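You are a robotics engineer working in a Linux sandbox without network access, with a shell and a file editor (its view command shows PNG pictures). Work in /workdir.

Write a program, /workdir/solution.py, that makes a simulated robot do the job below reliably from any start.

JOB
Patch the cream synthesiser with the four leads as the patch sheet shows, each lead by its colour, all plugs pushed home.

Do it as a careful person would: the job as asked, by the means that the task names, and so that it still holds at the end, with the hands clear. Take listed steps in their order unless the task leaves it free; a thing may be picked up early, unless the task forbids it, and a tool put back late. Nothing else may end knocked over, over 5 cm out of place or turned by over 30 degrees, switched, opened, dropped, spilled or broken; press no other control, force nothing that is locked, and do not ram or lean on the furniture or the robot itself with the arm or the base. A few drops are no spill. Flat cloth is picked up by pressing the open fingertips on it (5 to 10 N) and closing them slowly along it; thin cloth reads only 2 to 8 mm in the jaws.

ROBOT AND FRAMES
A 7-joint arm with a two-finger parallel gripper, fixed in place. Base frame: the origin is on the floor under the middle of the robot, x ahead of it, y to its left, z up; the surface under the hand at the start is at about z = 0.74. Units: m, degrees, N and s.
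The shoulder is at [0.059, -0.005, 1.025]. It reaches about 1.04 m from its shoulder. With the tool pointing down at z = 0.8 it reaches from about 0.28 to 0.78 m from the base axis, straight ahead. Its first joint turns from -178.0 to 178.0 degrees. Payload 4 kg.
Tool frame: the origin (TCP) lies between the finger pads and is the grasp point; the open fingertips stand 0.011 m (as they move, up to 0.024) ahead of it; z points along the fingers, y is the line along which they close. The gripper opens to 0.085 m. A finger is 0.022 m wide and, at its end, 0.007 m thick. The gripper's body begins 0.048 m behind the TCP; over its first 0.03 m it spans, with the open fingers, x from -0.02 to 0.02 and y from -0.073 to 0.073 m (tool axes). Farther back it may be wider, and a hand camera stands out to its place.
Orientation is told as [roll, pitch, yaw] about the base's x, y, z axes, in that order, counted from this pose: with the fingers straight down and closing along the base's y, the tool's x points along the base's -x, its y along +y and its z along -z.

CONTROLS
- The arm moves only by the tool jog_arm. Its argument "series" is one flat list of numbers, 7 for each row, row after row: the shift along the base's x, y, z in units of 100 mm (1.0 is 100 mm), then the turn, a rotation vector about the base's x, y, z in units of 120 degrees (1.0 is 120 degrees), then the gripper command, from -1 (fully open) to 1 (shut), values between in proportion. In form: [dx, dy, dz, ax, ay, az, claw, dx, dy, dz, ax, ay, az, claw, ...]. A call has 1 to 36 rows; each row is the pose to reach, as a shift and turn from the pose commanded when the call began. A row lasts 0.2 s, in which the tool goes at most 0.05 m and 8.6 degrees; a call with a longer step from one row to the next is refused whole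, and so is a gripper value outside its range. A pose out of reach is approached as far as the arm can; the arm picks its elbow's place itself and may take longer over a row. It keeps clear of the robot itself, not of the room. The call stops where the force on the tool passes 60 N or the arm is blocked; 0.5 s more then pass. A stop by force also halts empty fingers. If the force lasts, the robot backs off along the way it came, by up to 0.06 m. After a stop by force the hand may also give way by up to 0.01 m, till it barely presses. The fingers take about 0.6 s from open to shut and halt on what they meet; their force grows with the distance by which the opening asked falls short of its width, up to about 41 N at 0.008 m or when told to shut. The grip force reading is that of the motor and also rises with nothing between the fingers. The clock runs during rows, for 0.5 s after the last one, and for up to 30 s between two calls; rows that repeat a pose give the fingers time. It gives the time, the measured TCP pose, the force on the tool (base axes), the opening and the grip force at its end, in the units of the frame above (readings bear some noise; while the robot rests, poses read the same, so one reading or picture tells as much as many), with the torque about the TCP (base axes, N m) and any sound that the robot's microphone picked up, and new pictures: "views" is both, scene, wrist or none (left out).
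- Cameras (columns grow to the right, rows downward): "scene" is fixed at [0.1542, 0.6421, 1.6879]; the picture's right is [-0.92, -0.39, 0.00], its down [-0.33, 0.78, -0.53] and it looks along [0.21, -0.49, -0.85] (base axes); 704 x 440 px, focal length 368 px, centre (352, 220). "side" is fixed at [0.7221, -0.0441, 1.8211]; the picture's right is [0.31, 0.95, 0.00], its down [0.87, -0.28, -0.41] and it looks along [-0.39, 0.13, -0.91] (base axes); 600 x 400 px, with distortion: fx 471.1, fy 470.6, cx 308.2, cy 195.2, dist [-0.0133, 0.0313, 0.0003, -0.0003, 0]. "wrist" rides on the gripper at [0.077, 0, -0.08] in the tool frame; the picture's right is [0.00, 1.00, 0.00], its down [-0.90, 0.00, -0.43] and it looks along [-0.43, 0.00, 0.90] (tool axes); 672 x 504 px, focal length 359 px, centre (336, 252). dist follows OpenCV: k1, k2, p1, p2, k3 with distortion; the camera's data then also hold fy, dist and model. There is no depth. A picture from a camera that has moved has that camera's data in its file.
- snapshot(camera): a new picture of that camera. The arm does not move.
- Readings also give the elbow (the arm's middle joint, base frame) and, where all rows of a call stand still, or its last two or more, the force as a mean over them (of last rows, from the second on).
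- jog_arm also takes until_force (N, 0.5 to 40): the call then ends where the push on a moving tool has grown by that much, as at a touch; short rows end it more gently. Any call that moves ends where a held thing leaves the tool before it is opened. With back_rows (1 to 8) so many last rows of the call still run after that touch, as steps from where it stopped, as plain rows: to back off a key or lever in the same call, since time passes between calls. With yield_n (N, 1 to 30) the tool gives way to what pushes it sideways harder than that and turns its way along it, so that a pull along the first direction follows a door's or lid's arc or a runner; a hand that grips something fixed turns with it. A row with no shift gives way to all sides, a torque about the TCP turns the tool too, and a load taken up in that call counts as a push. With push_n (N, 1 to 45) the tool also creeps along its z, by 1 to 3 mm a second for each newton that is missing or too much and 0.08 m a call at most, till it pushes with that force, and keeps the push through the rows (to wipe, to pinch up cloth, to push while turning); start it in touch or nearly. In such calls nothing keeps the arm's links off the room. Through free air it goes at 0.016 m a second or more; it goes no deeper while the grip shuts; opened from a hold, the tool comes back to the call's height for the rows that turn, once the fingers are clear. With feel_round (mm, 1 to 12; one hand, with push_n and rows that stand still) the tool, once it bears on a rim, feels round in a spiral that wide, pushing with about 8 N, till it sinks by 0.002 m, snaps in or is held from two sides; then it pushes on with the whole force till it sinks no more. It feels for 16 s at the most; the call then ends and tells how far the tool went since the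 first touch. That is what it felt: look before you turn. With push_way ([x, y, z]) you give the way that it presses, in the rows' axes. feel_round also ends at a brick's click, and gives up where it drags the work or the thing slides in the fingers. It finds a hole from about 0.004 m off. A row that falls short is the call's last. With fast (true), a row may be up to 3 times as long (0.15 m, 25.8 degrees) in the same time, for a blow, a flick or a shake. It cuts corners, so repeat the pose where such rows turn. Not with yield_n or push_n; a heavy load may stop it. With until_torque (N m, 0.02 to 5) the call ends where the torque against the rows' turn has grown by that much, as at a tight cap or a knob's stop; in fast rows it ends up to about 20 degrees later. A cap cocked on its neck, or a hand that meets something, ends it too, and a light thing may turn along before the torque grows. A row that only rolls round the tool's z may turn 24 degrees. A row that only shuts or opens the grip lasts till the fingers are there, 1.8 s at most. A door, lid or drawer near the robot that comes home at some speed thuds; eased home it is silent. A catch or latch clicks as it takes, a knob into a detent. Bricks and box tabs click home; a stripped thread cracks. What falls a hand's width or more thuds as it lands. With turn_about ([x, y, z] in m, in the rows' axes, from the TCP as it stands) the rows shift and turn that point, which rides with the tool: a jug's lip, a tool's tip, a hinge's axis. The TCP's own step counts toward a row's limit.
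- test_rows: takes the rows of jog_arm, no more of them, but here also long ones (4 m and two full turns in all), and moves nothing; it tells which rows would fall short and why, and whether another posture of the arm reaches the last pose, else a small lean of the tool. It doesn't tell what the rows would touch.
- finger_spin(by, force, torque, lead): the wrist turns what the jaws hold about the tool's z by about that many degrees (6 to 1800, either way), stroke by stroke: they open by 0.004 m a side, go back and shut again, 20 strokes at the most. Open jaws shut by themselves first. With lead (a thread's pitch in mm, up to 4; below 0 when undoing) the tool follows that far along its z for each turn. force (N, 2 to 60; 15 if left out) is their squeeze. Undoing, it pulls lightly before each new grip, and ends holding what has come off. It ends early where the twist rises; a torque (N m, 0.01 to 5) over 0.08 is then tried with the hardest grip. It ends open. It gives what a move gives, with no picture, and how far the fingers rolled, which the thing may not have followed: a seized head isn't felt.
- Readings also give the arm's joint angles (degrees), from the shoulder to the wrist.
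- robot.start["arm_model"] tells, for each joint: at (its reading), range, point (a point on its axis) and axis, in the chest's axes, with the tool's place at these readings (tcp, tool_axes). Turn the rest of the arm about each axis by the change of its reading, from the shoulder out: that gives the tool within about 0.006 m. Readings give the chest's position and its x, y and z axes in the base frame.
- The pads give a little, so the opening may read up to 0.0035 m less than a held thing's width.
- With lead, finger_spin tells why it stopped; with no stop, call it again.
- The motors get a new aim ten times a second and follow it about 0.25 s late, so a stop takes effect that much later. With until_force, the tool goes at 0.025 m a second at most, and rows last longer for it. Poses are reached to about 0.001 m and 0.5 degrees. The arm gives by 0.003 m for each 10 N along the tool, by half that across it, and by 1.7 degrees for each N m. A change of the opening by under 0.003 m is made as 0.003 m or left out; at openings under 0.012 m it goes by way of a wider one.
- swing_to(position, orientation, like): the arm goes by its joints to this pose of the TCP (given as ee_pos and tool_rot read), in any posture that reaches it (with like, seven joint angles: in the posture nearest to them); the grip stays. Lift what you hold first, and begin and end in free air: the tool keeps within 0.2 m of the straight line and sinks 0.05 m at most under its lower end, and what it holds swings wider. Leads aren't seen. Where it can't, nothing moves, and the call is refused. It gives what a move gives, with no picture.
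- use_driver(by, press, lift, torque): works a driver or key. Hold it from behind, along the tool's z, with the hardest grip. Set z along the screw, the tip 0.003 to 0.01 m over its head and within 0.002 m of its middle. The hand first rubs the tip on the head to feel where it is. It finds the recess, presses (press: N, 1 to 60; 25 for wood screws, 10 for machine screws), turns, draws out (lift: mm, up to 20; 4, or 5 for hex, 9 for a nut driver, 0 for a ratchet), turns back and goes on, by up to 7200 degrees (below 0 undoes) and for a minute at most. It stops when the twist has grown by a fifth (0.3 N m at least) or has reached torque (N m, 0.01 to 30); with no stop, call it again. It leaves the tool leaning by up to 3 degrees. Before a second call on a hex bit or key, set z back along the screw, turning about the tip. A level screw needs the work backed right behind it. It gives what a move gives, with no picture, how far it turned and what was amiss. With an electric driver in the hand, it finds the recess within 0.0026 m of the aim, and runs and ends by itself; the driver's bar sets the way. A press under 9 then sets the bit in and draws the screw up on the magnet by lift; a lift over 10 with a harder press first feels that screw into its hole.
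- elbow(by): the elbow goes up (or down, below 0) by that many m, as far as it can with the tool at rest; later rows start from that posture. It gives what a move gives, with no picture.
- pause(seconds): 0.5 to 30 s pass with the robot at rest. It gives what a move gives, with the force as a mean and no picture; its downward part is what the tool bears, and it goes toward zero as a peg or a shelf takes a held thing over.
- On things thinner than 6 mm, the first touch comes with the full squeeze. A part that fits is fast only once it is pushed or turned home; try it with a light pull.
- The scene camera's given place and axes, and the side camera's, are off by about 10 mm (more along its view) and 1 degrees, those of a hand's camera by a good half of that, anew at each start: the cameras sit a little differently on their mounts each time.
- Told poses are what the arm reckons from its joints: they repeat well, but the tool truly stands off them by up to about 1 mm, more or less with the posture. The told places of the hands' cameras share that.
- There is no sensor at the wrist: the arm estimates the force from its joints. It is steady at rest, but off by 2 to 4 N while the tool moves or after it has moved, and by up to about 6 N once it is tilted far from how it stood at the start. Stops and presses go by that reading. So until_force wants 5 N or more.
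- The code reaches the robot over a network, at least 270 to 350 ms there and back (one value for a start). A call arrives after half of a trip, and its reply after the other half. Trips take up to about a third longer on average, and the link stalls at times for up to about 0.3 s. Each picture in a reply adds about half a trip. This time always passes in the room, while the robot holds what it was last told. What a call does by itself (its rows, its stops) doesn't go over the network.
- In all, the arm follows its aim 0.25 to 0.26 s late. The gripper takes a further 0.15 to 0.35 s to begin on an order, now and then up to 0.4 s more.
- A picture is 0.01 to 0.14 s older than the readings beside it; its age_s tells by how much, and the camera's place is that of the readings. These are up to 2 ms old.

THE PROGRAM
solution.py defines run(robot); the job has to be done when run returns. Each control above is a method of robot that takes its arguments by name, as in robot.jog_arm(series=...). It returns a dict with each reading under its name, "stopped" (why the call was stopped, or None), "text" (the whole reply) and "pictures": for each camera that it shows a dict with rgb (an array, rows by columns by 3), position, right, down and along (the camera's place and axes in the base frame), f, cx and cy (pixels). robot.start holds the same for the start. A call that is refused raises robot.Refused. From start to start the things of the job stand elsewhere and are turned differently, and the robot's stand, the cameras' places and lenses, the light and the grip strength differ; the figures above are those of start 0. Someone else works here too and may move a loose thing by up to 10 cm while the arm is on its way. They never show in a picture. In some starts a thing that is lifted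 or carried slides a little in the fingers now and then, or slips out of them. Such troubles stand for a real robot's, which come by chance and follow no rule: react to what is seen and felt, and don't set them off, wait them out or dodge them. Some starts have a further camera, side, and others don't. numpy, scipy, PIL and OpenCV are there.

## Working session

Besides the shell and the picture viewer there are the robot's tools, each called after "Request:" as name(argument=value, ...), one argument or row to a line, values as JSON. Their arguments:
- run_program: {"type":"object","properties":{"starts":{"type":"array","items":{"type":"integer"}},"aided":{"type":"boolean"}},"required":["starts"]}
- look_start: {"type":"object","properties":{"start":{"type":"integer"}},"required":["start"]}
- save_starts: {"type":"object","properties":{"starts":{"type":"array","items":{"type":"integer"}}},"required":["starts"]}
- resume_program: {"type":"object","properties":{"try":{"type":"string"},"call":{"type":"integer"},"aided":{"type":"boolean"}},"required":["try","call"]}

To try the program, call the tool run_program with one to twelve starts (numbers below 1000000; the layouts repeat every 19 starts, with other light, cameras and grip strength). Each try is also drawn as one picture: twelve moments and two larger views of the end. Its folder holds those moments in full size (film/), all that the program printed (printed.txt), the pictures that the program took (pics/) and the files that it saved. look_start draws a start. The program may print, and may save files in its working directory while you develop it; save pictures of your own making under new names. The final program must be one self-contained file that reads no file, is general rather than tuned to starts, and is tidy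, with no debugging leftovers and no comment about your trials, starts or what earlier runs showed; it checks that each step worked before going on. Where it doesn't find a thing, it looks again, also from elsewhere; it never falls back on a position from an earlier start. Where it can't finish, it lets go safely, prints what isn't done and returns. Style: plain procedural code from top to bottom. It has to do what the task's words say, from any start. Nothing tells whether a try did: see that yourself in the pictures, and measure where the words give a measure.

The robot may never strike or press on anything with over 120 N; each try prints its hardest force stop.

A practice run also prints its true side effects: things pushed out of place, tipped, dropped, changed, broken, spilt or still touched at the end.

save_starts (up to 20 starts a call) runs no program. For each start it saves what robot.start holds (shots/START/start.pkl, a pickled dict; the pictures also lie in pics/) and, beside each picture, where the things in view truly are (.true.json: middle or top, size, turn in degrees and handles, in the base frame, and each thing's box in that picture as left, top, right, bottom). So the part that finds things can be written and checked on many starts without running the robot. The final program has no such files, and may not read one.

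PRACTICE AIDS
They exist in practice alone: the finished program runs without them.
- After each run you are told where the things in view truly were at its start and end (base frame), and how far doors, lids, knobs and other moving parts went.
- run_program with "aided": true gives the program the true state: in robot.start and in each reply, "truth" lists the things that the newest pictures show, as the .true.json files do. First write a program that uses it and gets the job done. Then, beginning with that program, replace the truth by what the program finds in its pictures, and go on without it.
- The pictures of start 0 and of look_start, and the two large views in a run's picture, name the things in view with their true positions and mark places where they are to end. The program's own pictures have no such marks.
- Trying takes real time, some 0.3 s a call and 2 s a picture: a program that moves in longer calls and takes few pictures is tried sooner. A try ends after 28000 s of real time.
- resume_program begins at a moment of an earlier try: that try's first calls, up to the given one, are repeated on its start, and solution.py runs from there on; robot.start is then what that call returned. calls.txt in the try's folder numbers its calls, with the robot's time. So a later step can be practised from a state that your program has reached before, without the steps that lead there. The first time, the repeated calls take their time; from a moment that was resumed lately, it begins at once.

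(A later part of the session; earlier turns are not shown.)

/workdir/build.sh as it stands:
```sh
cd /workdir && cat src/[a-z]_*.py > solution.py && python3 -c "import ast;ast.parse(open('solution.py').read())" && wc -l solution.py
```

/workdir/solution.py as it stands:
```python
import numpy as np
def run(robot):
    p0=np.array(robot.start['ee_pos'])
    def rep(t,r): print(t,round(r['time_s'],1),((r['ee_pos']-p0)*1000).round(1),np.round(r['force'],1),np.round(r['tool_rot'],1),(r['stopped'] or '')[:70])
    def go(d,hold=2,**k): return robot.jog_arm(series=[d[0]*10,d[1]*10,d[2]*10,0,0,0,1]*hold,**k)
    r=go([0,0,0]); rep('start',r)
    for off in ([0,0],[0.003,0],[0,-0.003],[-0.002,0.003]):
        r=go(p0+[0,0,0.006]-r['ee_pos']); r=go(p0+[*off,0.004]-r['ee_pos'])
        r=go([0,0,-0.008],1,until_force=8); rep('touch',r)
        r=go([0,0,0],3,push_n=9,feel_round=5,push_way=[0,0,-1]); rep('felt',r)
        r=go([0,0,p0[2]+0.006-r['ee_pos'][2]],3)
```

Request:
resume_program(
  try="011_start1",
  call=64,
)

```text
start 1: the program ran to its end; ended at 243 s after 21 calls; force stops 1, the hardest at 60 N; side effects: ps red b is still touched; picture: runs/013_start1/film.png
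truly, at the start (base frame, m): red patch lead middle [0.615, 0.487, 0.744]; red patch plug middle [0.482, 0.477, 0.747], turned 91.0 degrees; red patch plug middle [0.485, 0.517, 0.747], turned -100.0 degrees; blue patch lead middle [0.61, -0.014, 0.744]; blue patch plug middle [0.503, -0.093, 0.747], turned 124.0 degrees; blue patch plug middle [0.484, -0.058, 0.747], turned -68.0 degrees; yellow patch lead middle [0.539, -0.144, 0.744]; yellow patch plug middle [0.407, -0.163, 0.747], turned 96.0 degrees; yellow patch plug middle [0.407, -0.123, 0.747], turned -96.0 degrees; green patch lead middle [0.582, -0.255, 0.744]; green patch plug middle [0.449, -0.248, 0.747], turned 85.0 degrees; green patch plug middle [0.457, -0.209, 0.747], turned -108.0 degrees; patch synthesiser modulator knob middle [0.608, 0.197, 0.807], turned to 135.0 degrees (shut 0.0, open 270.0); patch synthesiser middle [0.538, 0.231, 0.77], turned -82.0 degrees; patch synthesiser filter knob middle [0.596, 0.281, 0.807], turned to 135.0 degrees (shut 0.0, open 270.0); patch synthesiser amplifier knob middle [0.619, 0.113, 0.807], turned to 135.0 degrees (shut 0.0, open 270.0)
truly, at the end (base frame, m): red patch lead middle [0.569, 0.392, 0.783]; red patch plug middle [0.405, 0.419, 0.747], turned 82.0 degrees; red patch plug middle [0.536, 0.372, 0.854], turned -88.0 degrees; blue patch lead middle [0.61, -0.014, 0.744]; blue patch plug middle [0.503, -0.093, 0.747], turned 124.0 degrees; blue patch plug middle [0.484, -0.058, 0.747], turned -68.0 degrees; yellow patch lead middle [0.539, -0.144, 0.744]; yellow patch plug middle [0.407, -0.163, 0.747], turned 96.0 degrees; yellow patch plug middle [0.407, -0.123, 0.747], turned -96.0 degrees; green patch lead middle [0.582, -0.255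, 0.744]; green patch plug middle [0.449, -0.248, 0.747], turned 85.0 degrees; green patch plug middle [0.457, -0.209, 0.747], turned -108.0 degrees; patch synthesiser oscillator knob middle [0.585, 0.365, 0.807], turned to 135.0 degrees (shut 0.0, open 270.0); patch synthesiser filter knob middle [0.596, 0.281, 0.807], turned to 135.0 degrees (shut 0.0, open 270.0); patch synthesiser middle [0.538, 0.231, 0.77], turned -82.0 degrees; patch synthesiser modulator knob middle [0.608, 0.197, 0.807], turned to 135.0 degrees (shut 0.0, open 270.0)
truly, parts that move: patch synthesiser modulator knob turns from 0 (shut) to 270 (open) degrees: 135 at the start, 135 to 135 on the way, 135 at the end; patch synthesiser filter knob turns from 0 (shut) to 270 (open) degrees: 135 at the start, 135 to 135 on the way, 135 at the end; patch synthesiser amplifier knob turns from 0 (shut) to 270 (open) degrees: 135 at the start, 135 to 135 on the way, 135 at the end; patch synthesiser oscillator knob turns from 0 (shut) to 270 (open) degrees: 135 at the start, 135 to 135 on the way, 135 at the end
start 150.2 [-0.1  0.   0. ] [-3.1  1.8 -1.4] [  0.9 -45.1 -61.4] 
touch 154.0 [-0.3  0.  -0.6] [-2.3  1.7  4.1] [  1.1 -45.4 -61.6] 
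felt 171.1 [ 5.6 -2.5 -3.4] [-2.5  3.3  4.9] [  1.  -45.  -65.2] 
touch 176.4 [ 2.8  0.8 -3.8] [-1.   2.  -1.3] [  0.7 -44.9 -65. ] 
felt 193.9 [-3.2 -0.1 -7. ] [0.4 0.5 6.7] [  1.6 -45.3 -63.6] 
touch 199.2 [ 0.4 -2.9 -4.3] [-1.4  3.3 -1.8] [  0.7 -44.8 -62.9] 
felt 216.9 [ -2.5  -7.1 -11.3] [1.7 0.9 6.3] [  2.  -45.3 -64.1] 
touch 222.2 [-1.8  3.2 -3.7] [-1.1  2.  -1.9] [  0.9 -44.8 -63.3] 
felt 241.1 [  2.7   0.3 -37.3] [-1.4  2.7 -0.9] [  1.1 -44.1 -63.6] stopped in row 3: the force on the tool passed its limit at 60 N (the
```

```bash
cd /workdir; sh build.sh; wc -l src/*.py solution.py; cat src/a_head.py src/b_cam.py
```

```text
1430 solution.py
    77 src/a_head.py
    51 src/b_cam.py
   110 src/c_synth.py
    77 src/d_arm.py
    99 src/e_room.py
   117 src/f_move.py
    53 src/g_sheet.py
   245 src/h_plug.py
   154 src/i_survey.py
   172 src/j_plan.py
   162 src/k_act.py
    73 src/l_main.py
    40 src/z_debug.py
  1430 solution.py
  2860 total
"""Patch the synthesiser as its patch sheet shows.

Lengths are in metres and in the base frame; angles are in radians unless a name says otherwise.
A plug is told by its tip and by its axis, which points from the cable to the tip.
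"""
from types import SimpleNamespace

import cv2
import numpy as np
from scipy import ndimage
from scipy.optimize import least_squares, minimize
from scipy.spatial.transform import Rotation

UP = np.array([0.0, 0.0, 1.0])
TOOL_DOWN = np.diag([-1.0, 1.0, -1.0])
CAMERA_IN_TOOL = np.array([0.077, 0.0, -0.08])
COLOURS = ("red", "blue", "yellow", "green")

# The synthesiser in its own frame: u to the right, v to the back, from the middle of its panel.
SYNTH_HEIGHT, NUT = 0.058, 0.0008
SYNTH_HALF = (0.185, 0.105)
SOCKETS = {(col, row): ((col - 1.5) * 0.085, 0.0187 - 0.044 * row) for col in range(4) for row in range(3)}
KNOBS = [((col - 1.5) * 0.085, 0.064) for col in range(4)]

# The sheet: the height of its middle, its lean, and its socket symbols in the order of SOCKETS.
SHEET_MIDDLE, SHEET_LEAN = 0.133, np.radians(30)
SYMBOL_RIGHT = np.array([(col - 1.5) * 0.0968 for col, _ in SOCKETS])
SYMBOL_UP = np.array([(1 - row) * 0.0714 for _, row in SOCKETS])

# A plug, measured from its tip.
PIN, MIDDLE, BARREL_END, PLUG_LENGTH = 0.030, 0.046, 0.062, 0.074
PIN_RADIUS, BARREL_RADIUS = 0.0032, 0.007

OPENING = 0.024     # of the fingers round a plug
FLOOR_GAP = 0.0008  # least room between the fingertips and what a plug lies on
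HOVER = 0.06        # height from which a plug is approached, and to which it is lifted
AIM_HEIGHT = 0.03   # of a plug's tip over its socket, for the last look

W = SimpleNamespace()  # the robot and all that is known of the world


# ---------------------------------------------------------------- geometry

def unit(v):
    return np.asarray(v, float) / np.linalg.norm(v)


def heading(angle):
    return np.array([np.cos(angle), np.sin(angle), 0.0])


def turn(rotvec):
    return Rotation.from_rotvec(rotvec).as_matrix()


def rotation_of(rpy_deg):
    return Rotation.from_euler("xyz", rpy_deg, degrees=True).as_matrix() @ TOOL_DOWN


def rpy_of(R):
    return Rotation.from_matrix(R @ TOOL_DOWN.T).as_euler("xyz", degrees=True)


def synth_point(u, v, height=0.0, synth=None):
    """The place of a point given in the synthesiser's frame; a synth is (x, y, panel z, yaw)."""
    s = W.synth if synth is None else synth
    u, v, height = (np.asarray(k, float)[..., None] for k in (u, v, height))
    return s[:3] + u * heading(s[3]) + v * heading(s[3] + np.pi / 2) + height * UP


def synth_uv(points):
    d = points - W.synth[:3]
    return d @ heading(W.synth[3]), d @ heading(W.synth[3] + np.pi / 2)


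def socket_point(socket):
    return synth_point(*SOCKETS[socket])


# ---------------------------------------------------------------- the hand camera

def camera_pose(pic, mount=None):
    """Place and axes of the camera, corrected by the measured error of its mount."""
    mount = W.mount if mount is None else mount
    R = Rotation.from_matrix(np.c_[pic["right"], pic["down"], pic["along"]]).as_matrix()
    return np.array(pic["position"]) + R @ mount[:3], R @ turn(mount[3:])


def project(pic, points, mount=None):
    origin, R = camera_pose(pic, mount)
    local = (points - origin) @ R
    return local[..., :2] / np.maximum(local[..., 2:], 1e-3) * pic["f"] + [pic["cx"] - 0.5, pic["cy"] - 0.5]


def rays(pic, pixels, mount=None):
    origin, R = camera_pose(pic, mount)
    flat = (np.asarray(pixels, float) - [pic["cx"] - 0.5, pic["cy"] - 0.5]) / pic["f"]
    return origin, flat @ R[:, :2].T + R[:, 2]


def on_level(pic, pixels, z, mount=None):
    origin, ray = rays(pic, pixels, mount)
    return origin + ray * ((z - origin[2]) / ray[..., 2:])


def in_picture(pic, pixels, margin=0):
    rows, columns = pic["rgb"].shape[:2]
    return ((pixels >= margin) & (pixels < [columns - margin, rows - margin])).all(-1)


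def sample(image, pixels, outside=0.0):
    pixels = np.clip(pixels, -1e4, 1e4).astype(np.float32)
    return cv2.remap(image, pixels[..., 0], pixels[..., 1], cv2.INTER_LINEAR, borderValue=(outside,) * 4)


def blur(image, sigma):
    return cv2.GaussianBlur(image, (0, 0), sigma)


def log_grey(pic):
    return np.log(pic["rgb"].astype(np.float32).mean(2) + 15)


def level_grid(centre, half_x, half_y, step):
    """Points of a level grid; the first index runs along x, the second along y."""
    x, y = np.meshgrid(np.arange(-half_x, half_x + step / 2, step), np.arange(-half_y, half_y + step / 2, step),
                       indexing="ij")
    return np.stack([x, y, 0 * x], -1) + centre
```

```bash
cd /workdir; cat src/d_arm.py src/e_room.py src/f_move.py
```

```text
# ---------------------------------------------------------------- the arm's kinematics

def read_arm(start):
    model, chest = start["arm_model"], np.array(start["chest axes"])
    axes = np.array(model["axis"]) @ chest
    axes /= np.linalg.norm(axes, axis=1, keepdims=True)
    W.arm = SimpleNamespace(
        at=np.radians(model["at"]), limits=np.radians(model["range"]), axes=axes,
        points=np.array(model["point"]) @ chest + start["chest position"],
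        cross=np.array([np.cross(np.eye(3), a) for a in axes]),
        tcp=np.array(start["ee_pos"]), R=rotation_of(start["tool_rot"]))


def forward(q):
    """For rows of joint angles: the TCP, the tool's axes, and the places and axes of the joints."""
    arm, n = W.arm, len(q)
    R, shift = np.tile(np.eye(3), (n, 1, 1)), np.zeros((n, 3))
    points, axes = np.zeros((n, 7, 3)), np.zeros((n, 7, 3))
    for j in range(7):
        points[:, j], axes[:, j] = R @ arm.points[j] + shift, R @ arm.axes[j]
        angle, K = (q[:, j] - arm.at[j])[:, None, None], arm.cross[j]
        R = R @ (np.eye(3) + np.sin(angle) * K + (1 - np.cos(angle)) * (K @ K))
        shift = points[:, j] - R @ arm.points[j]
    return R @ arm.tcp + shift, R @ arm.R, points, axes


def limit_depth(q):
    """How far each joint is within half a radian of its limits, with a sign."""
    return np.maximum(0, q - W.arm.limits[:, 1] + 0.5) - np.maximum(0, W.arm.limits[:, 0] + 0.5 - q)


def strain(q):
    """A cost for postures with a joint near its limit, a twisted upper arm or a straight wrist."""
    return 6 * (limit_depth(q) ** 2).sum(-1) + 0.5 * q[..., 2] ** 2 + 2 * np.maximum(0, 0.3 - abs(q[..., 5]))


def inverse(p, R, q, rounds=30, ease=True, turn_weight=0.3):
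    """Joint angles near the rows of q that put the tool at (p, R), and which of them get there."""
    low, high = (W.arm.limits + np.radians([5, -5])).T
    for k in range(rounds):
        tcp, axes_now, points, axes = forward(q)
        twist = Rotation.from_matrix(R @ axes_now.transpose(0, 2, 1)).as_rotvec()
        error = np.c_[p - tcp, turn_weight * twist]
        J = np.concatenate([np.cross(axes, tcp[:, None] - points), turn_weight * axes], 2)
        wish = np.zeros_like(q)
        if ease and k < rounds - 8:
            wish -= 0.9 * limit_depth(q)
            wish[:, 2] -= 0.15 * q[:, 2]
        rest = error - (wish[:, None] @ J)[:, 0]
        step = wish + (J @ np.linalg.solve(J.transpose(0, 2, 1) @ J + 1e-4 * np.eye(6), rest[..., None]))[..., 0]
        q = np.clip(q + step / np.maximum(1, abs(step).max(1, keepdims=True) / 0.5), low, high)
    return q, np.linalg.norm(error, axis=1) < 5e-4


def postures(p, R):
    """Easy postures for rows of tool poses: the row that each belongs to, and its joint angles."""
    wrists = np.radians([(0, 70, -100), (0, 70, 100), (-80, 60, -90), (-80, 60, 90), (80, 60, -90), (80, 60, 90),
                         (0, -50, -100), (0, -50, 100)])
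    row = np.repeat(np.arange(len(p)), len(wrists))
    wrist_place = (p - 0.31 * R[:, :, 2] - W.arm.points[1])[row]
    q = np.zeros((len(row), 7))
    q[:, 0], q[:, 1], q[:, 3] = np.arctan2(wrist_place[:, 1], wrist_place[:, 0]), 0.5, 1.4
    q[:, 4:] = np.tile(wrists, (len(p), 1))
    near = np.linalg.norm(wrist_place, axis=1) < 0.74
    row, q = row[near], q[near]
    if not len(row):
        return row, q
    q, reached = inverse(p[row], R[row], q)
    reached &= (abs(q[:, 2]) < 1.4) & (q[:, 1] > -0.7) & (q[:, 3] > 0.25)
    return row[reached], q[reached]


def effort(q, other):
    """A cost for going from one posture to another."""
    return 0.5 * abs(q - other).max(-1) + 0.1 * abs(q - other).sum(-1)


# ---------------------------------------------------------------- room for the hand

MAP_STEP = 0.002
MAP = level_grid(np.array([0.55, 0.1, 0.0]), 0.45, 0.7, MAP_STEP)


def cell(points):
    index = np.rint((points[..., :2] - MAP[0, 0, :2]) / MAP_STEP).astype(int)
    return np.clip(index[..., 0], 0, MAP.shape[0] - 1), np.clip(index[..., 1], 0, MAP.shape[1] - 1)


def widen(image, radius):
    n = 2 * int(round(radius / MAP_STEP)) + 1
    return cv2.dilate(image, cv2.getStructuringElement(cv2.MORPH_ELLIPSE, (n, n)))


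def raise_bar(heights, a, b, radius, top):
    layer = np.zeros(heights.shape, np.float32)
    ends = [tuple(int(k) for k in cell(np.asarray(end))[::-1]) for end in (a, b)]
    cv2.line(layer, *ends, float(top), int(round(2 * radius / MAP_STEP)))
    np.maximum(heights, layer, out=heights)


def update_room(loose=()):
    """Height maps of all that the hand must not hit: as it is, and widened for the palm and for the arm."""
    heights = (W.table + W.clutter).astype(np.float32)
    if W.sheet is not None:
        right, back = ((MAP - W.sheet[:3]) @ heading(W.sheet[3] + k) for k in (0, np.pi / 2))
        under = (abs(right) < 0.22) & (back > -0.105) & (back < 0.115)
        heights[under] = W.table + np.clip((back[under] + 0.085) / np.tan(SHEET_LEAN), 0.025, 0.275)
    if W.synth is not None:
        u, v = synth_uv(MAP)
        heights[(abs(u) < SYNTH_HALF[0] + 0.001) & (abs(v) < SYNTH_HALF[1] + 0.001)] = W.synth[2]
        heights[(abs(abs(u) - 0.18) < 0.007) & (abs(v) < SYNTH_HALF[1] + 0.003)] = W.synth[2] + 0.003
        for knob in KNOBS:
            raise_bar(heights, synth_point(*knob), synth_point(*knob), 0.012, W.synth[2] + 0.02)
        for socket in W.seated:
            raise_bar(heights, socket_point(socket), socket_point(socket), 0.009, W.synth[2] + 0.048)
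    fixed = heights.copy()
    for plug in loose:
        for first, last, radius in ((0.003, PIN, PIN_RADIUS), (PIN + 0.006, BARREL_END, BARREL_RADIUS)):
            a, b = plug.tip - first * plug.axis, plug.tip - last * plug.axis
            raise_bar(heights, a, b, radius, max(a[2], b[2]) + radius)
    W.room = SimpleNamespace(fixed=fixed, fingers=heights, palm=widen(heights, 0.008) + 0.005,
                             arm=ndimage.maximum_filter(heights, 55) + 0.055)


def box_points(x, y, z, step):
    axes = [np.linspace(a, b, int(np.ceil((b - a) / step)) + 1) for a, b in (x, y, z)]
    points = np.stack(np.meshgrid(*axes, indexing="ij"), -1)
    shell = np.ones(points.shape[:3], bool)
    shell[1:-1, 1:-1, 1:-1] = False
    return points[shell]


def finger_points(gap):
    """Points on the fingers in the tool's frame, for the narrow openings that are used here."""
    points = []
    for z in np.r_[0.024:-0.03:-0.005]:
        thick = np.interp(-z, [-0.024, 0.0, 0.027], [0.007, 0.011, 0.019])
        points += [(x, side * (gap / 2 + y), z) for x in np.linspace(-0.011, 0.011, 5) for side in (-1, 1)
                   for y in (0, thick / 2, thick)]
    return np.array(points)


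def palm_points():
    """Points on the finger links, the gripper's body, the camera and the wrist in the tool's frame."""
    rings = [(r * np.cos(a), r * np.sin(a), z) for z, r in [(-0.085, 0.038)] + [(z, 0.047) for z in np.r_[-0.1:-0.32:-0.02]]
             for a in np.r_[0:2 * np.pi:0.3]]
    return np.concatenate([
        rings,
        box_points((-0.016, 0.016), (-0.034, 0.034), (-0.043, -0.031), 0.012),
        box_points((-0.02, 0.02), (-0.05, 0.05), (-0.06, -0.045), 0.014),
        box_points((-0.02, 0.02), (-0.066, 0.066), (-0.09, -0.064), 0.014),
        box_points((-0.052, -0.027), (-0.03, 0.03), (-0.124, -0.088), 0.014),
        box_points((0.03, 0.092), (-0.016, 0.016), (-0.11, -0.083), 0.014),
        box_points((0.09, 0.101), (-0.016, 0.016), (-0.12, -0.1), 0.014),
        box_points((0.04, 0.083), (-0.046, 0.046), (-0.172, -0.141), 0.015)])


PALM = palm_points()


def height_over(heights, points, p, R):
    placed = points @ R.transpose(0, 2, 1) + p[:, None]
    return (placed[..., 2] - heights[cell(placed)]).min(1)


def hand_room(p, R, gap):
    """For rows of tool poses: the least height of the hand over what lies under it."""
    return np.minimum(height_over(W.room.fingers, finger_points(gap), p, R), height_over(W.room.palm, PALM, p, R))


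def arm_room(q):
    points = forward(q)[2]
    links = points[:, 3, None] + np.linspace(0, 1, 6)[:, None] * (points[:, 5] - points[:, 3])[:, None]
    return (links[..., 2] - W.room.arm[cell(links)]).min(1)


# ---------------------------------------------------------------- moving

def note(reply):
    """Keep the readings of a reply."""
    W.p, W.R = np.array(reply["ee_pos"]), rotation_of(reply["tool_rot"])
    W.q, W.force = np.radians(reply["joint angles"]), np.array(reply["force"])
    W.gap = reply["finger_gap"]
    W.snapped |= "snap" in reply["text"].partition("heard")[2]
    return reply


def jog(shift=(0, 0, 0), rotvec=(0, 0, 0), step=0.03, hold=0, **options):
    """Shift and turn the tool along a straight line, then stand still for some rows."""
    shift, rotvec = np.asarray(shift, float), np.degrees(rotvec)
    n = int(np.clip(np.ceil(max(np.linalg.norm(shift) / step, np.linalg.norm(rotvec) / 6)), 1, 36 - hold))
    claw = float(np.clip(1 - 2 * W.opening / 0.085, -1, 1))
    parts = np.r_[np.arange(1, n + 1) / n, np.ones(hold)]
    rows = [float(k) for part in parts for k in (*(shift * part * 10), *(rotvec * part / 120), claw)]
    return note(W.robot.jog_arm(series=rows, **options))


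def glide(p, R=None, **options):
    rotvec = np.zeros(3) if R is None else Rotation.from_matrix(R @ W.R.T).as_rotvec()
    return jog(p - W.p, rotvec, **options)


def set_fingers(opening, hold=1):
    W.opening = opening
    return jog(hold=hold)


def touch_down(way, force=6, step=0.002):
    """Go down by way at the most, till something is felt. Tells whether it was."""
    return bool(jog(-way * UP, step=step, until_force=force)["stopped"])


def snapshot():
    """A picture of the hand camera, with the hand's state beside it."""
    return dict(W.robot.snapshot(camera="wrist")["pictures"]["wrist"], tcp=W.p, tool=W.R, gap=W.gap)


def swing(q):
    p, R = forward(q[None])[:2]
    note(W.robot.swing_to(position=p[0].tolist(), orientation=rpy_of(R[0]).tolist(), like=np.degrees(q).tolist()))


def path_is_free(way, load):
    """Whether the hand, the arm and what the hand holds stay clear between the given postures."""
    q = np.concatenate([np.linspace(a, b, int(abs(b - a).max() / 0.06) + 2) for a, b in zip(way, way[1:])])
    p, R = forward(q)[:2]
    room = np.minimum(hand_room(p, R, min(W.gap, 0.04)), arm_room(q))
    if load is not None:
        room = np.minimum(room, height_over(W.room.palm, load, p, R))
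    return room.min() >= min(0.015, room[0] - 0.002, room[-1] - 0.002)


def find_way(start, goal, load=None):
    """Postures that lead from start to goal, with the TCP on a straight line or on a low arch over it."""
    ends = forward(np.array([start, goal]))[0]
    for arch in (0.0, 0.03, 0.06, 0.1, 0.16):
        for n in (1, 2, 3, 5, 8):
            part = np.linspace(0, 1, n + 1)[:, None]
            line = ends[0] + part * (ends[1] - ends[0]) + arch * np.sqrt(4 * part * (1 - part)) * UP
            way = start + part * (goal - start)
            way, reached = inverse(line, np.eye(3), way, rounds=10, ease=False, turn_weight=0.0)
            way[0], way[-1] = start, goal
            sag = np.linalg.norm(forward((way[1:] + way[:-1]) / 2)[0] - (line[1:] + line[:-1]) / 2, axis=1)
            if reached.all() and sag.max() < (0.08 if load is None else 0.025) and path_is_free(way, load):
                return way[1:]
    return None


def travel(goal, load=None):
    """Take the arm to a posture. Tells whether it got there."""
    if abs(goal - W.q).max() < 0.005:
        return True
    way = find_way(W.q, goal, load)
    if way is None:
        return False
    try:
        for q in way:
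            swing(q)
    except W.robot.Refused:
        return False
    return np.linalg.norm(forward(goal[None])[0][0] - W.p) < 0.01


def slanted(azimuth, slant_deg):
    """The direction of a look that comes from the side of the azimuth, so far off the vertical."""
    slant = np.radians(slant_deg)
    return -np.sin(slant) * heading(azimuth) - np.cos(slant) * UP


def in_sight(target, direction):
    points = target - np.r_[0.012:0.15:0.004][:, None] * direction
    return (points[:, 2] > W.room.fixed[cell(points)]).all()


def look_at(target, distance, directions, tops=np.radians(np.r_[0:360:30])):
    """A picture of the target from the handiest of the directions, with its top toward one of the tops."""
    in_tool = turn([0, -np.radians(15), 0])  # puts the target where the fingers leave the picture free
    p, R = [], []
    for direction in [d for d in directions if in_sight(target, d)] or directions:
        for top in tops:
            across = unit(np.cross(direction, heading(top)))
            R.append(np.c_[np.cross(across, direction), across, direction] @ in_tool.T)
            p.append(target - distance * direction - R[-1] @ CAMERA_IN_TOOL)
    p, R = np.array(p), np.array(R)
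    free = hand_room(p, R, 0.04) > 0.03
    q = postures(p[free], R[free])[1]
    q = q[arm_room(q) > 0.02]
    for k in np.argsort(strain(q) + effort(q, W.q))[:4]:
        if travel(q[k]):
            return snapshot()
    return None
```

```bash
cd /workdir; cat src/h_plug.py src/i_survey.py
```

```text
# ---------------------------------------------------------------- finding plugs

def ramp(value, low, high):
    return np.clip((value - low) / (high - low), 0, 1)


def colour_map(pic, colour):
    """How surely each pixel shows a lead of this colour, judged against the colour of the table."""
    if colour not in pic:
        rgb = blur(pic["rgb"].astype(np.float32), 0.6)
        a, b = np.moveaxis(chroma(rgb) - W.wood, -1, 0)
        if colour == "red":
            sure = ramp(a - 0.5 * b, 0.3, 0.65)
        elif colour == "yellow":
            sure = ramp(b - 0.7 * abs(a + 0.05), 0.12, 0.45)
        elif colour == "green":
            sure = ramp(-a - 0.5 * np.maximum(b - 0.3, 0), 0.15, 0.42) * ramp(b - 0.6 * a, 0.0, 0.2)
        else:
            sure = ramp(-a - b, 0.55, 0.95) * ramp(-a, 0.12, 0.28)
        sure = (sure * ramp(rgb.max(2), 12, 30)).astype(np.float32)
        pic[colour] = cv2.morphologyEx(sure, cv2.MORPH_CLOSE, cv2.getStructuringElement(cv2.MORPH_ELLIPSE, (5, 5)))
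    return pic[colour]


def unhidden(pic):
    """1 where the fingers don't hide the picture."""
    if "unhidden" not in pic:
        mask = np.ones(pic["rgb"].shape[:2], np.float32)
        points = np.r_[finger_points(pic["gap"]), box_points((-0.016, 0.016), (-0.04, 0.04), (-0.043, -0.031), 0.01)]
        for side in (-1, 1):
            half = points[side * points[:, 1] >= pic["gap"] / 2 - 1e-6]
            pixels = project(pic, half @ pic["tool"].T + pic["tcp"]).astype(np.int32)
            cv2.fillConvexPoly(mask, cv2.convexHull(pixels), 0.0)
        pic["unhidden"] = cv2.erode(mask, np.ones((5, 5)))
    return pic["unhidden"]


def shades(pic, sigma):
    if sigma not in pic:
        pic[sigma] = blur(np.log(pic["rgb"].astype(np.float32) + 30), sigma)
    return pic[sigma]


def colour_outline():
    """Points on a plug's coloured outline: way from the tip, to the side, round the rim; normal; weight."""
    rows = []
    for side in (-1, 1):
        rows += [(way, side * BARREL_RADIUS, 0, 0, side, 1) for way in np.linspace(PIN + 0.002, BARREL_END - 0.002, 8)]
        rows += [(PIN, side * BARREL_RADIUS * np.cos(a), BARREL_RADIUS * np.sin(a), 1, 0, 1.3) for a in (0.6, 0.8, 0.95)]
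        rows += [(BARREL_END, side * 0.0062, -0.003, -1, 0, 0.7)]
        rows += [(way, side * r, 0, 0, side, 0.7) for way, r in ((0.065, 0.0043), (0.069, 0.0034), (0.073, 0.0026))]
    return np.array(rows).T


def edge_strokes():
    """Short strokes on a plug's edges: way from the tip, radius, angle from the camera; then their changes."""
    rows = []
    for first, last, count in (((0.004, 0.003), (0.025, 0.003), 8), ((0.031, 0.00685), (0.059, 0.00625), 10),
                               ((0.064, 0.0043), (0.0725, 0.0032), 5)):
        slope = (last[1] - first[1]) / (last[0] - first[0])
        rows += [(way, radius, angle, 0.001, 0.001 * slope, 0)
                 for way, radius in np.linspace(first, last, count) for angle in (-1.52, 1.52)]
    for way, radius, angles in ((0.0002, 0.0018, (0.15, 0.5, 0.8)), (0.001, 0.00245, (0.8, 1.0, 1.2)),
                                (PIN, 0.00695, (0.12, 0.36, 0.6, 0.85, 1.1)), (0.0615, 0.0062, (0.15, 0.45, 0.75, 1.0)),
                                (BARREL_END, 0.0045, (0.25, 0.75)), (PLUG_LENGTH, 0.003, (0.3, 0.8, 1.15))):
        rows += [(way, radius, side * angle, 0, 0, 0.1) for angle in angles for side in (-1, 1)]
    return np.array(rows).T


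OUTLINE, STROKES = colour_outline(), edge_strokes()


def units(rows):
    return rows / (np.linalg.norm(rows, axis=-1, keepdims=True) + 1e-9)


def colour_score(pics, colour, tips, axes, reach):
    """For rows of plug poses: how well the colour ends within reach of the outline, in the mean over the pictures."""
    way, aside, around, forth, out, weight = OUTLINE[..., None]
    core = np.c_[[0.005, 0.013, 0.036, 0.046, 0.056, 0.066, 0.071]]
    total, seen = 0.0, 0.0
    for pic in pics:
        colours, clear = colour_map(pic, colour), unhidden(pic)
        sight = units(tips - MIDDLE * axes - camera_pose(pic)[0])
        side = units(np.cross(axes, sight))
        ahead, rim = np.cross(sight, side), np.cross(side, axes)
        rim *= np.sign((rim * ahead).sum(1, keepdims=True))
        points = tips[:, None] - way * axes[:, None] + aside * side[:, None] + around * rim[:, None]
        normals = reach * (forth * ahead[:, None] + out * side[:, None])
        inner, outer = project(pic, points - normals), project(pic, points + normals)
        shown = sample(clear, inner) * weight.T
        middle = project(pic, tips[:, None] - core * axes[:, None])
        wrong = (abs(sample(colours, middle) - (core.T > PIN)) * sample(clear, middle)).sum(1)
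        total += ((sample(colours, inner) - sample(colours, outer)) * shown).sum(1) - 1.5 * wrong
        seen += np.maximum(shown.sum(1), 0.6 * weight.sum())
    return total / seen


def edge_score(pics, tips, axes, sigma):
    """For rows of plug poses: how well the pictures, blurred by sigma, show edges along the strokes."""
    strokes, total, seen = STROKES[..., None], 0.0, 0.0
    for pic in pics:
        side = units(np.cross(axes, camera_pose(pic)[0] - tips))[:, None]
        toward = np.cross(side, axes[:, None])
        at, on = (project(pic, tips[:, None] - way * axes[:, None] + r * (np.cos(a) * toward + np.sin(a) * side))
                  for way, r, a in (strokes[:3], strokes[:3] + strokes[3:]))
        across = 1.15 * sigma * units((on - at)[..., ::-1] * [1, -1])
        step = np.linalg.norm(sample(shades(pic, sigma), at + across) - sample(shades(pic, sigma), at - across), axis=-1)
        shown = sample(unhidden(pic), at)
        total += (step / (step + 0.25) * shown).sum(1)
        seen += np.maximum(shown.sum(1), 0.6 * shown.shape[1])
    return total / seen


def plug_score(pics, colour, tips, axes, sigma=0.7):
    return edge_score(pics, tips, axes, sigma) + 0.3 * colour_score(pics, colour, tips, axes, 0.0017 * sigma)


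def plug_at(colour, middle, axis, quality=0.0):
    return SimpleNamespace(colour=colour, middle=middle, axis=axis, tip=middle + MIDDLE * axis, quality=quality)


def plug_frame(axis, side=None):
    """Axes x along the plug, y level or else toward the given side, and z across both."""
    side = np.cross(UP, axis) + [1e-9, 0, 0] if side is None else side
    side = unit(side - axis * (side @ axis))
    return np.c_[axis, side, np.cross(axis, side)]


def varied(plug, frame, rows):
    """Tips and axes for rows of three shifts and two leans of a plug, along the axes of the frame."""
    axes = units(plug.axis + rows[:, 3:] @ frame[:, 1:].T)
    return plug.middle + rows[:, :3] @ frame.T + MIDDLE * axes, axes


def climb(score, plug, spread, rounds, side=None):
    """Improve a plug's pose by rounds of sampling that close in on the best score(tips, axes)."""
    rng, frame = np.random.default_rng(0), plug_frame(plug.axis, side)
    x, scatter = np.zeros(5), np.eye(5)
    for _ in range(rounds):
        rows = x + rng.normal(size=(160, 5)) @ np.linalg.cholesky(scatter + 1e-6 * np.eye(5)).T
        best = rows[np.argsort(-score(*varied(plug, frame, rows * spread)))[:16]]
        x, scatter = best.mean(0), 0.4 * scatter + 0.6 * (best - x).T @ (best - x) / len(best)
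    tips, axes = varied(plug, frame, x[None] * spread)
    return plug_at(plug.colour, tips[0] - MIDDLE * axes[0], axes[0], score(tips, axes)[0])


def support(point):
    """The height of the panel or table under a point."""
    u, v = synth_uv(point)
    return W.synth[2] if abs(u) < SYNTH_HALF[0] and abs(v) < SYNTH_HALF[1] else W.table


def refine_plug(pics, plug):
    """Fit a loose plug finely; one that comes out a little inside what it lies on is raised."""
    plug = climb(lambda *poses: plug_score(pics, plug.colour, *poses), plug, [0.002, 0.002, 0.003, 0.05, 0.2], 16)
    ends = [(plug.tip - way * plug.axis, r) for way, r in ((0, PIN_RADIUS), (PIN, BARREL_RADIUS), (BARREL_END, BARREL_RADIUS))]
    sunk = max(support(end) + r * np.hypot(*plug.axis[:2]) - end[2] for end, r in ends)
    return plug_at(plug.colour, plug.middle + sunk * (0 < sunk < 0.004) * UP, plug.axis, plug.quality)


def cover(pic, mask, a, b, radius):
    """Zero a rod between two points in a picture-sized mask."""
    ends = project(pic, np.array([a, b])).round().astype(int).clip(-5000, 5000)
    depth = max(((a + b) / 2 - camera_pose(pic)[0]) @ pic["along"], 0.05)
    cv2.line(mask, ends[0].tolist(), ends[1].tolist(), 0.0, int(2 * radius * pic["f"] / depth) + 2)


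def thick_spots(pic, colour):
    """Pixels where the colour is as wide as a plug's barrel, the clearest first; seated plugs are left out."""
    colours = colour_map(pic, colour) * unhidden(pic)
    for socket in W.seated:
        cover(pic, colours, socket_point(socket), socket_point(socket) + 0.04 * UP, 0.009)
    width = 0.014 * pic["f"] / (camera_pose(pic)[0][2] - W.table)
    thick = blur(colours, 0.35 * width) - blur(colours, 1.5 * width)
    spots = []
    while len(spots) < 6 and thick.max() > 0.17:
        spots.append(cv2.minMaxLoc(thick)[3])
        cv2.circle(thick, spots[-1], int(1.5 * width), 0.0, -1)
    return spots


def plug_on_ray(pics, colour, pic, pixel):
    """The plug that fits the pictures best among those whose barrel one of them shows at this pixel, or None."""
    heights, yaws, pitches = (k.reshape(-1, 1) for k in np.meshgrid(
        W.table + BARREL_RADIUS + np.r_[0:0.1:0.0097], np.radians(np.r_[0:360:20]), np.radians([20, 0, -20, -45, -70])))
    middles = on_level(pic, [pixel], heights)
    axes = np.c_[np.cos(pitches) * np.cos(yaws), np.cos(pitches) * np.sin(yaws), np.sin(pitches)]
    k = np.argmax(colour_score(pics, colour, middles + MIDDLE * axes, axes, 0.0035) - 0.05 * abs(pitches[:, 0]))
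    rough = [climb(lambda *poses: colour_score(pics, colour, *poses, 0.002), plug_at(colour, middles[k], axis),
                   [0.004, 0.003, 0.005, 0.2, 0.25], 7) for axis in (axes[k], -axes[k])]
    enough = max(0.3, max(plug.quality for plug in rough) - 0.2)
    return max((refine_plug(pics, plug) for plug in rough if plug.quality > enough),
               key=lambda plug: plug.quality, default=None)


def find_plugs(pics, colour):
    """The loose plugs of one colour that the pictures show, the surest first."""
    plugs = []
    for pic in pics:
        for pixel in thick_spots(pic, colour):
            unexplained = np.ones(pic["rgb"].shape[:2], np.float32)
            for plug in plugs:
                cover(pic, unexplained, plug.tip - 0.034 * plug.axis, plug.tip - 0.068 * plug.axis, 0.007)
            plug = plug_on_ray(pics, colour, pic, pixel) if unexplained[pixel[::-1]] else None
            known = [other.middle for other in plugs] + [socket_point(s) + h * UP for s in W.seated for h in (0.016, 0.03)]
            if (plug is not None and plug.quality > 0.63 and plug.middle[2] > support(plug.middle)
                    and all(np.linalg.norm(plug.middle - place) > 0.011 for place in known)):
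                plug.pics = pics
                plugs.append(plug)
    return sorted(plugs, key=lambda plug: -plug.quality)[:2]


def measure_hold(pic, hold):
    """How the held plug sits in the tool's frame, which may be far from the given hold; None if it isn't seen."""
    pics, R = [dict(pic, unhidden=np.ones(pic["rgb"].shape[:2], np.float32))], pic["tool"]
    plug = plug_at(hold.colour, pic["tcp"] + R @ hold.middle, R @ hold.axis)
    rows = np.stack(np.meshgrid(np.r_[-0.02:0.021:0.00125], 0, np.r_[-0.009:0.01:0.003], 0, np.r_[-0.48:0.5:0.08]), -1)
    tips, axes = varied(plug, plug_frame(plug.axis, R[:, 1]), rows.reshape(-1, 5))
    rough = np.argsort(-plug_score(pics, hold.colour, tips, axes, 1.6))[[0, 3, 12]]
    starts = [plug] + [plug_at(hold.colour, tips[k] - MIDDLE * axes[k], axes[k]) for k in rough]
    plug = max((climb(lambda *poses: plug_score(pics, hold.colour, *poses), start,
                      [0.0015, 0.0006, 0.002, 0.006, 0.06], 16, R[:, 1]) for start in starts), key=lambda p: p.quality)
    trace('hold', plug.quality, R.T @ (plug.tip - pic["tcp"]), np.degrees(np.arcsin(plug.axis @ R[:, 2])))
    if plug.quality < 0.55:
        return None
    return plug_at(hold.colour, R.T @ (plug.middle - pic["tcp"]), R.T @ plug.axis, plug.quality)


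def standing_height(pics, socket, colour):
    """How far the plug in a socket stands proud of home, and how well such a plug fits the pictures."""
    proud = np.r_[-0.002:0.026:0.0004]
    tips, axes = socket_point(socket) + np.c_[proud + NUT - PIN] * UP, np.tile(-UP, (len(proud), 1))
    score = colour_score(pics, colour, tips, axes, 0.002) + edge_score(pics, tips, axes, 1.6)
    return proud[score.argmax()], score.max()


def wood_colour(pic):
    """The colour of the table, from a band round the synthesiser."""
    u, v = np.meshgrid(np.r_[-0.3:0.3:0.005], np.r_[-0.16:0.12:0.005])
    band = (abs(u) > 0.22) | (v < -0.13)
    pixels = project(pic, synth_point(u, v, -SYNTH_HEIGHT))
    return np.median(chroma(sample(blur(pic["rgb"], 1), pixels))[band & in_picture(pic, pixels)], 0)


# ---------------------------------------------------------------- looking round

def ground():
    """The map's points, each on the table or on the panel."""
    u, v = synth_uv(MAP)
    return MAP + np.where((abs(u) < SYNTH_HALF[0]) & (abs(v) < SYNTH_HALF[1]), W.synth[2], W.table)[..., None] * UP


def map_table(pic):
    """From a picture of the whole table: where it is bare, and where coloured heaps lie on it."""
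    rgb = sample(blur(pic["rgb"], 1) * unhidden(pic)[..., None], project(pic, MAP + W.table * UP))
    u, v = synth_uv(MAP)
    round_synth = (abs(u) < 0.24) & (abs(v) < 0.16)
    off_wood, light = np.linalg.norm(chroma(rgb) - W.wood, axis=-1), rgb[..., 0]
    wood = (off_wood < 0.18) & (light > 0.62 * np.median(light[round_synth & (off_wood < 0.1)]))
    wood = widen(1 - widen(1 - wood.astype(np.uint8), 0.004), 0.004)
    W.bare = 1 - widen(1 - widen(wood, 0.016), 0.016)
    heap = (off_wood > 0.25) & (np.linalg.norm(chroma(rgb), axis=-1) > 0.5) & (W.bare == 0) & ~round_synth
    W.clutter = 0.09 * widen(1 - widen(1 - heap.astype(np.uint8), 0.016), 0.024)


def map_cables(pics):
    """Note where leads lie on the table or the panel, as far as all the pictures show it."""
    points = ground() + 0.002 * UP
    pixels = [project(pic, points) for pic in pics]
    shown = np.min([sample(unhidden(pic), at) for pic, at in zip(pics, pixels)], 0) > 0.5
    for colour in COLOURS:
        marks = [(sample(colour_map(pic, colour), at) > 0.6).astype(np.uint8) for pic, at in zip(pics, pixels)]
        agreed = np.max(marks, 0) & np.min([widen(mark, 0.002) for mark in marks], 0)
        W.cables[colour][shown] = agreed[shown]


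def lies_under(colour):
    """How often other leads cut the picture of this one."""
    own = W.cables[colour]
    over = np.max([W.cables[other] for other in COLOURS if other != colour], 0) & widen(own, 0.03)
    labels, count = ndimage.label(own, np.ones((3, 3)))
    pieces = [k for k in range(1, count + 1) if (labels == k).sum() > 20]
    joined = ndimage.label(own | widen(over, 0.002), np.ones((3, 3)))[0]
    return len(pieces) - len({joined[labels == k][0] for k in pieces})


def overview(place=(0.54, 0.13)):
    return look_at(np.r_[place, W.table], 0.63, [slanted(np.pi, 6)], np.radians([0, -20, 20]))


def close_views(place, distance=0.25):
    """Two pictures of a place from different sides."""
    directions = [slanted(azimuth, 20) for azimuth in np.radians(np.r_[0:360:45])] + [-UP]
    first = look_at(place, distance, directions)
    if first is None:
        return []
    sight = unit(place - np.array(first["position"]))
    second = look_at(place, distance, [d for d in directions + [slanted(a, 35) for a in np.r_[0:6.2:0.785]]
                                       if d @ sight < np.cos(np.radians(26))])
    return [first] if second is None else [first, second]


def likely_places(colour):
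    """Places to look for a lead's plugs: where they were last, then what wider looks suggest, then all over."""
    if colour in W.last_seen:
        yield W.last_seen[colour]
    for centre in ((0.54, 0.13), (0.5, -0.1), (0.5, 0.4)):
        pic = overview(centre)
        for pixel in [] if pic is None else thick_spots(pic, colour)[:3]:
            place = on_level(pic, pixel, W.table + BARREL_RADIUS)
            if support(on_level(pic, pixel, W.synth[2])) > W.table:
                place = on_level(pic, pixel, W.synth[2] + BARREL_RADIUS)
            if W.room.fixed[cell(place)] < W.synth[2] + 0.05 and np.linalg.norm(place[:2]) < 0.9:
                yield place
    for u, v in ((0.27, 0), (0, -0.15), (-0.27, 0), (0, 0.12), (0.45, 0), (-0.45, 0)):
        yield synth_point(u, v, -0.04)


def survey(colour):
    """Find the loose plugs of a lead and what lies round them. Gives the plugs of that lead."""
    for place in likely_places(colour):
        for _ in range(2):
            update_room()
            pics = close_views(place)
            plugs = find_plugs(pics, colour) if pics else []
            if not plugs:
                break
            place = np.mean([p.middle for p in plugs if np.linalg.norm(p.middle - plugs[0].middle) < 0.1], 0)
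            if all(sample(unhidden(pic), project(pic, plugs[0].tip - np.c_[[0.02, 0.08]] * plugs[0].axis)[None]).min()
                   for pic in pics):
                break
        if plugs:
            W.last_seen[colour] = place
            W.loose = plugs + [p for other in COLOURS if other != colour and free_sockets(other)
                               for p in find_plugs(pics, other)]
            map_cables(pics)
            return plugs
    return []


def feel_panel():
    """Touch the panel between its sockets with the shut fingers, which gives its height and the table's."""
    set_fingers(0.0)
    R = np.array([turn(yaw * UP) @ TOOL_DOWN for yaw in np.radians(np.r_[0:360:30])])
    q = postures(np.tile(synth_point(0, -0.02, 0.024 + 0.04), (len(R), 1)), R)[1]
    if len(q) and travel(q[np.argmin(strain(q) + effort(q, W.q))]):
        felt = touch_down(0.025, step=0.005) or touch_down(0.04)
        if felt:
            W.synth[2] = W.p[2] - 0.024
            W.table = W.synth[2] - SYNTH_HEIGHT
        jog(0.07 * UP)
    set_fingers(OPENING)


def locate_synth():
    """Find the synthesiser from high above. Gives the picture, or None."""
    for centre in ((0.54, 0.13), (0.5, -0.05), (0.5, 0.3), (0.62, 0.13)):
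        pic = overview(centre)
        fit, pose = (0, None) if pic is None else search_synth(pic)
        if fit > 0.4:
            W.synth = pose
            return pic
    return None


def measure_synth():
    """Look at the holes from all round, to measure the synthesiser's place and the camera's mount."""
    pics = []
    rounds = ([(0, 20, 0.26), (70, 40, 0.2), (140, 15, 0.24), (0, 42, 0.18), (-70, 40, 0.2), (-140, 15, 0.24)],
              [(35, 25, 0.22), (105, 25, 0.28), (-35, 25, 0.22), (-105, 25, 0.28)])
    for views in rounds:
        for azimuth, slant, distance in views:
            side = W.synth[3] + np.radians(90 + azimuth)
            pic = look_at(synth_point(0, -0.02), distance, [slanted(side, slant)], side + np.radians([0, -15, 15]))
            pics += [] if pic is None else [pic]
        if pics and calibrate(pics):
            return True
    return False


def find_patch():
    """Look at the sheet till it has been read."""
    target = synth_point(0, 0.28, 0.07)
    for aside, distance in ((0, 0.48), (0, 0.45), (0.15, 0.5), (-0.15, 0.5), (0, 0.38)):
        front = W.synth[3] - np.pi / 2
        pic = look_at(target + aside * heading(W.synth[3]), distance, [slanted(front, slant) for slant in (26, 32)],
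                      front + np.radians([180, 160, 200]))
        if pic is not None:
            pose = search_sheet(pic)
            patch = read_sheet(pic, pose)
            if patch:
                W.sheet, W.patch = pose, patch
                return True
            if np.linalg.norm(pose[:3] - target) < 0.25:
                target = pose[:3]
    return False
```

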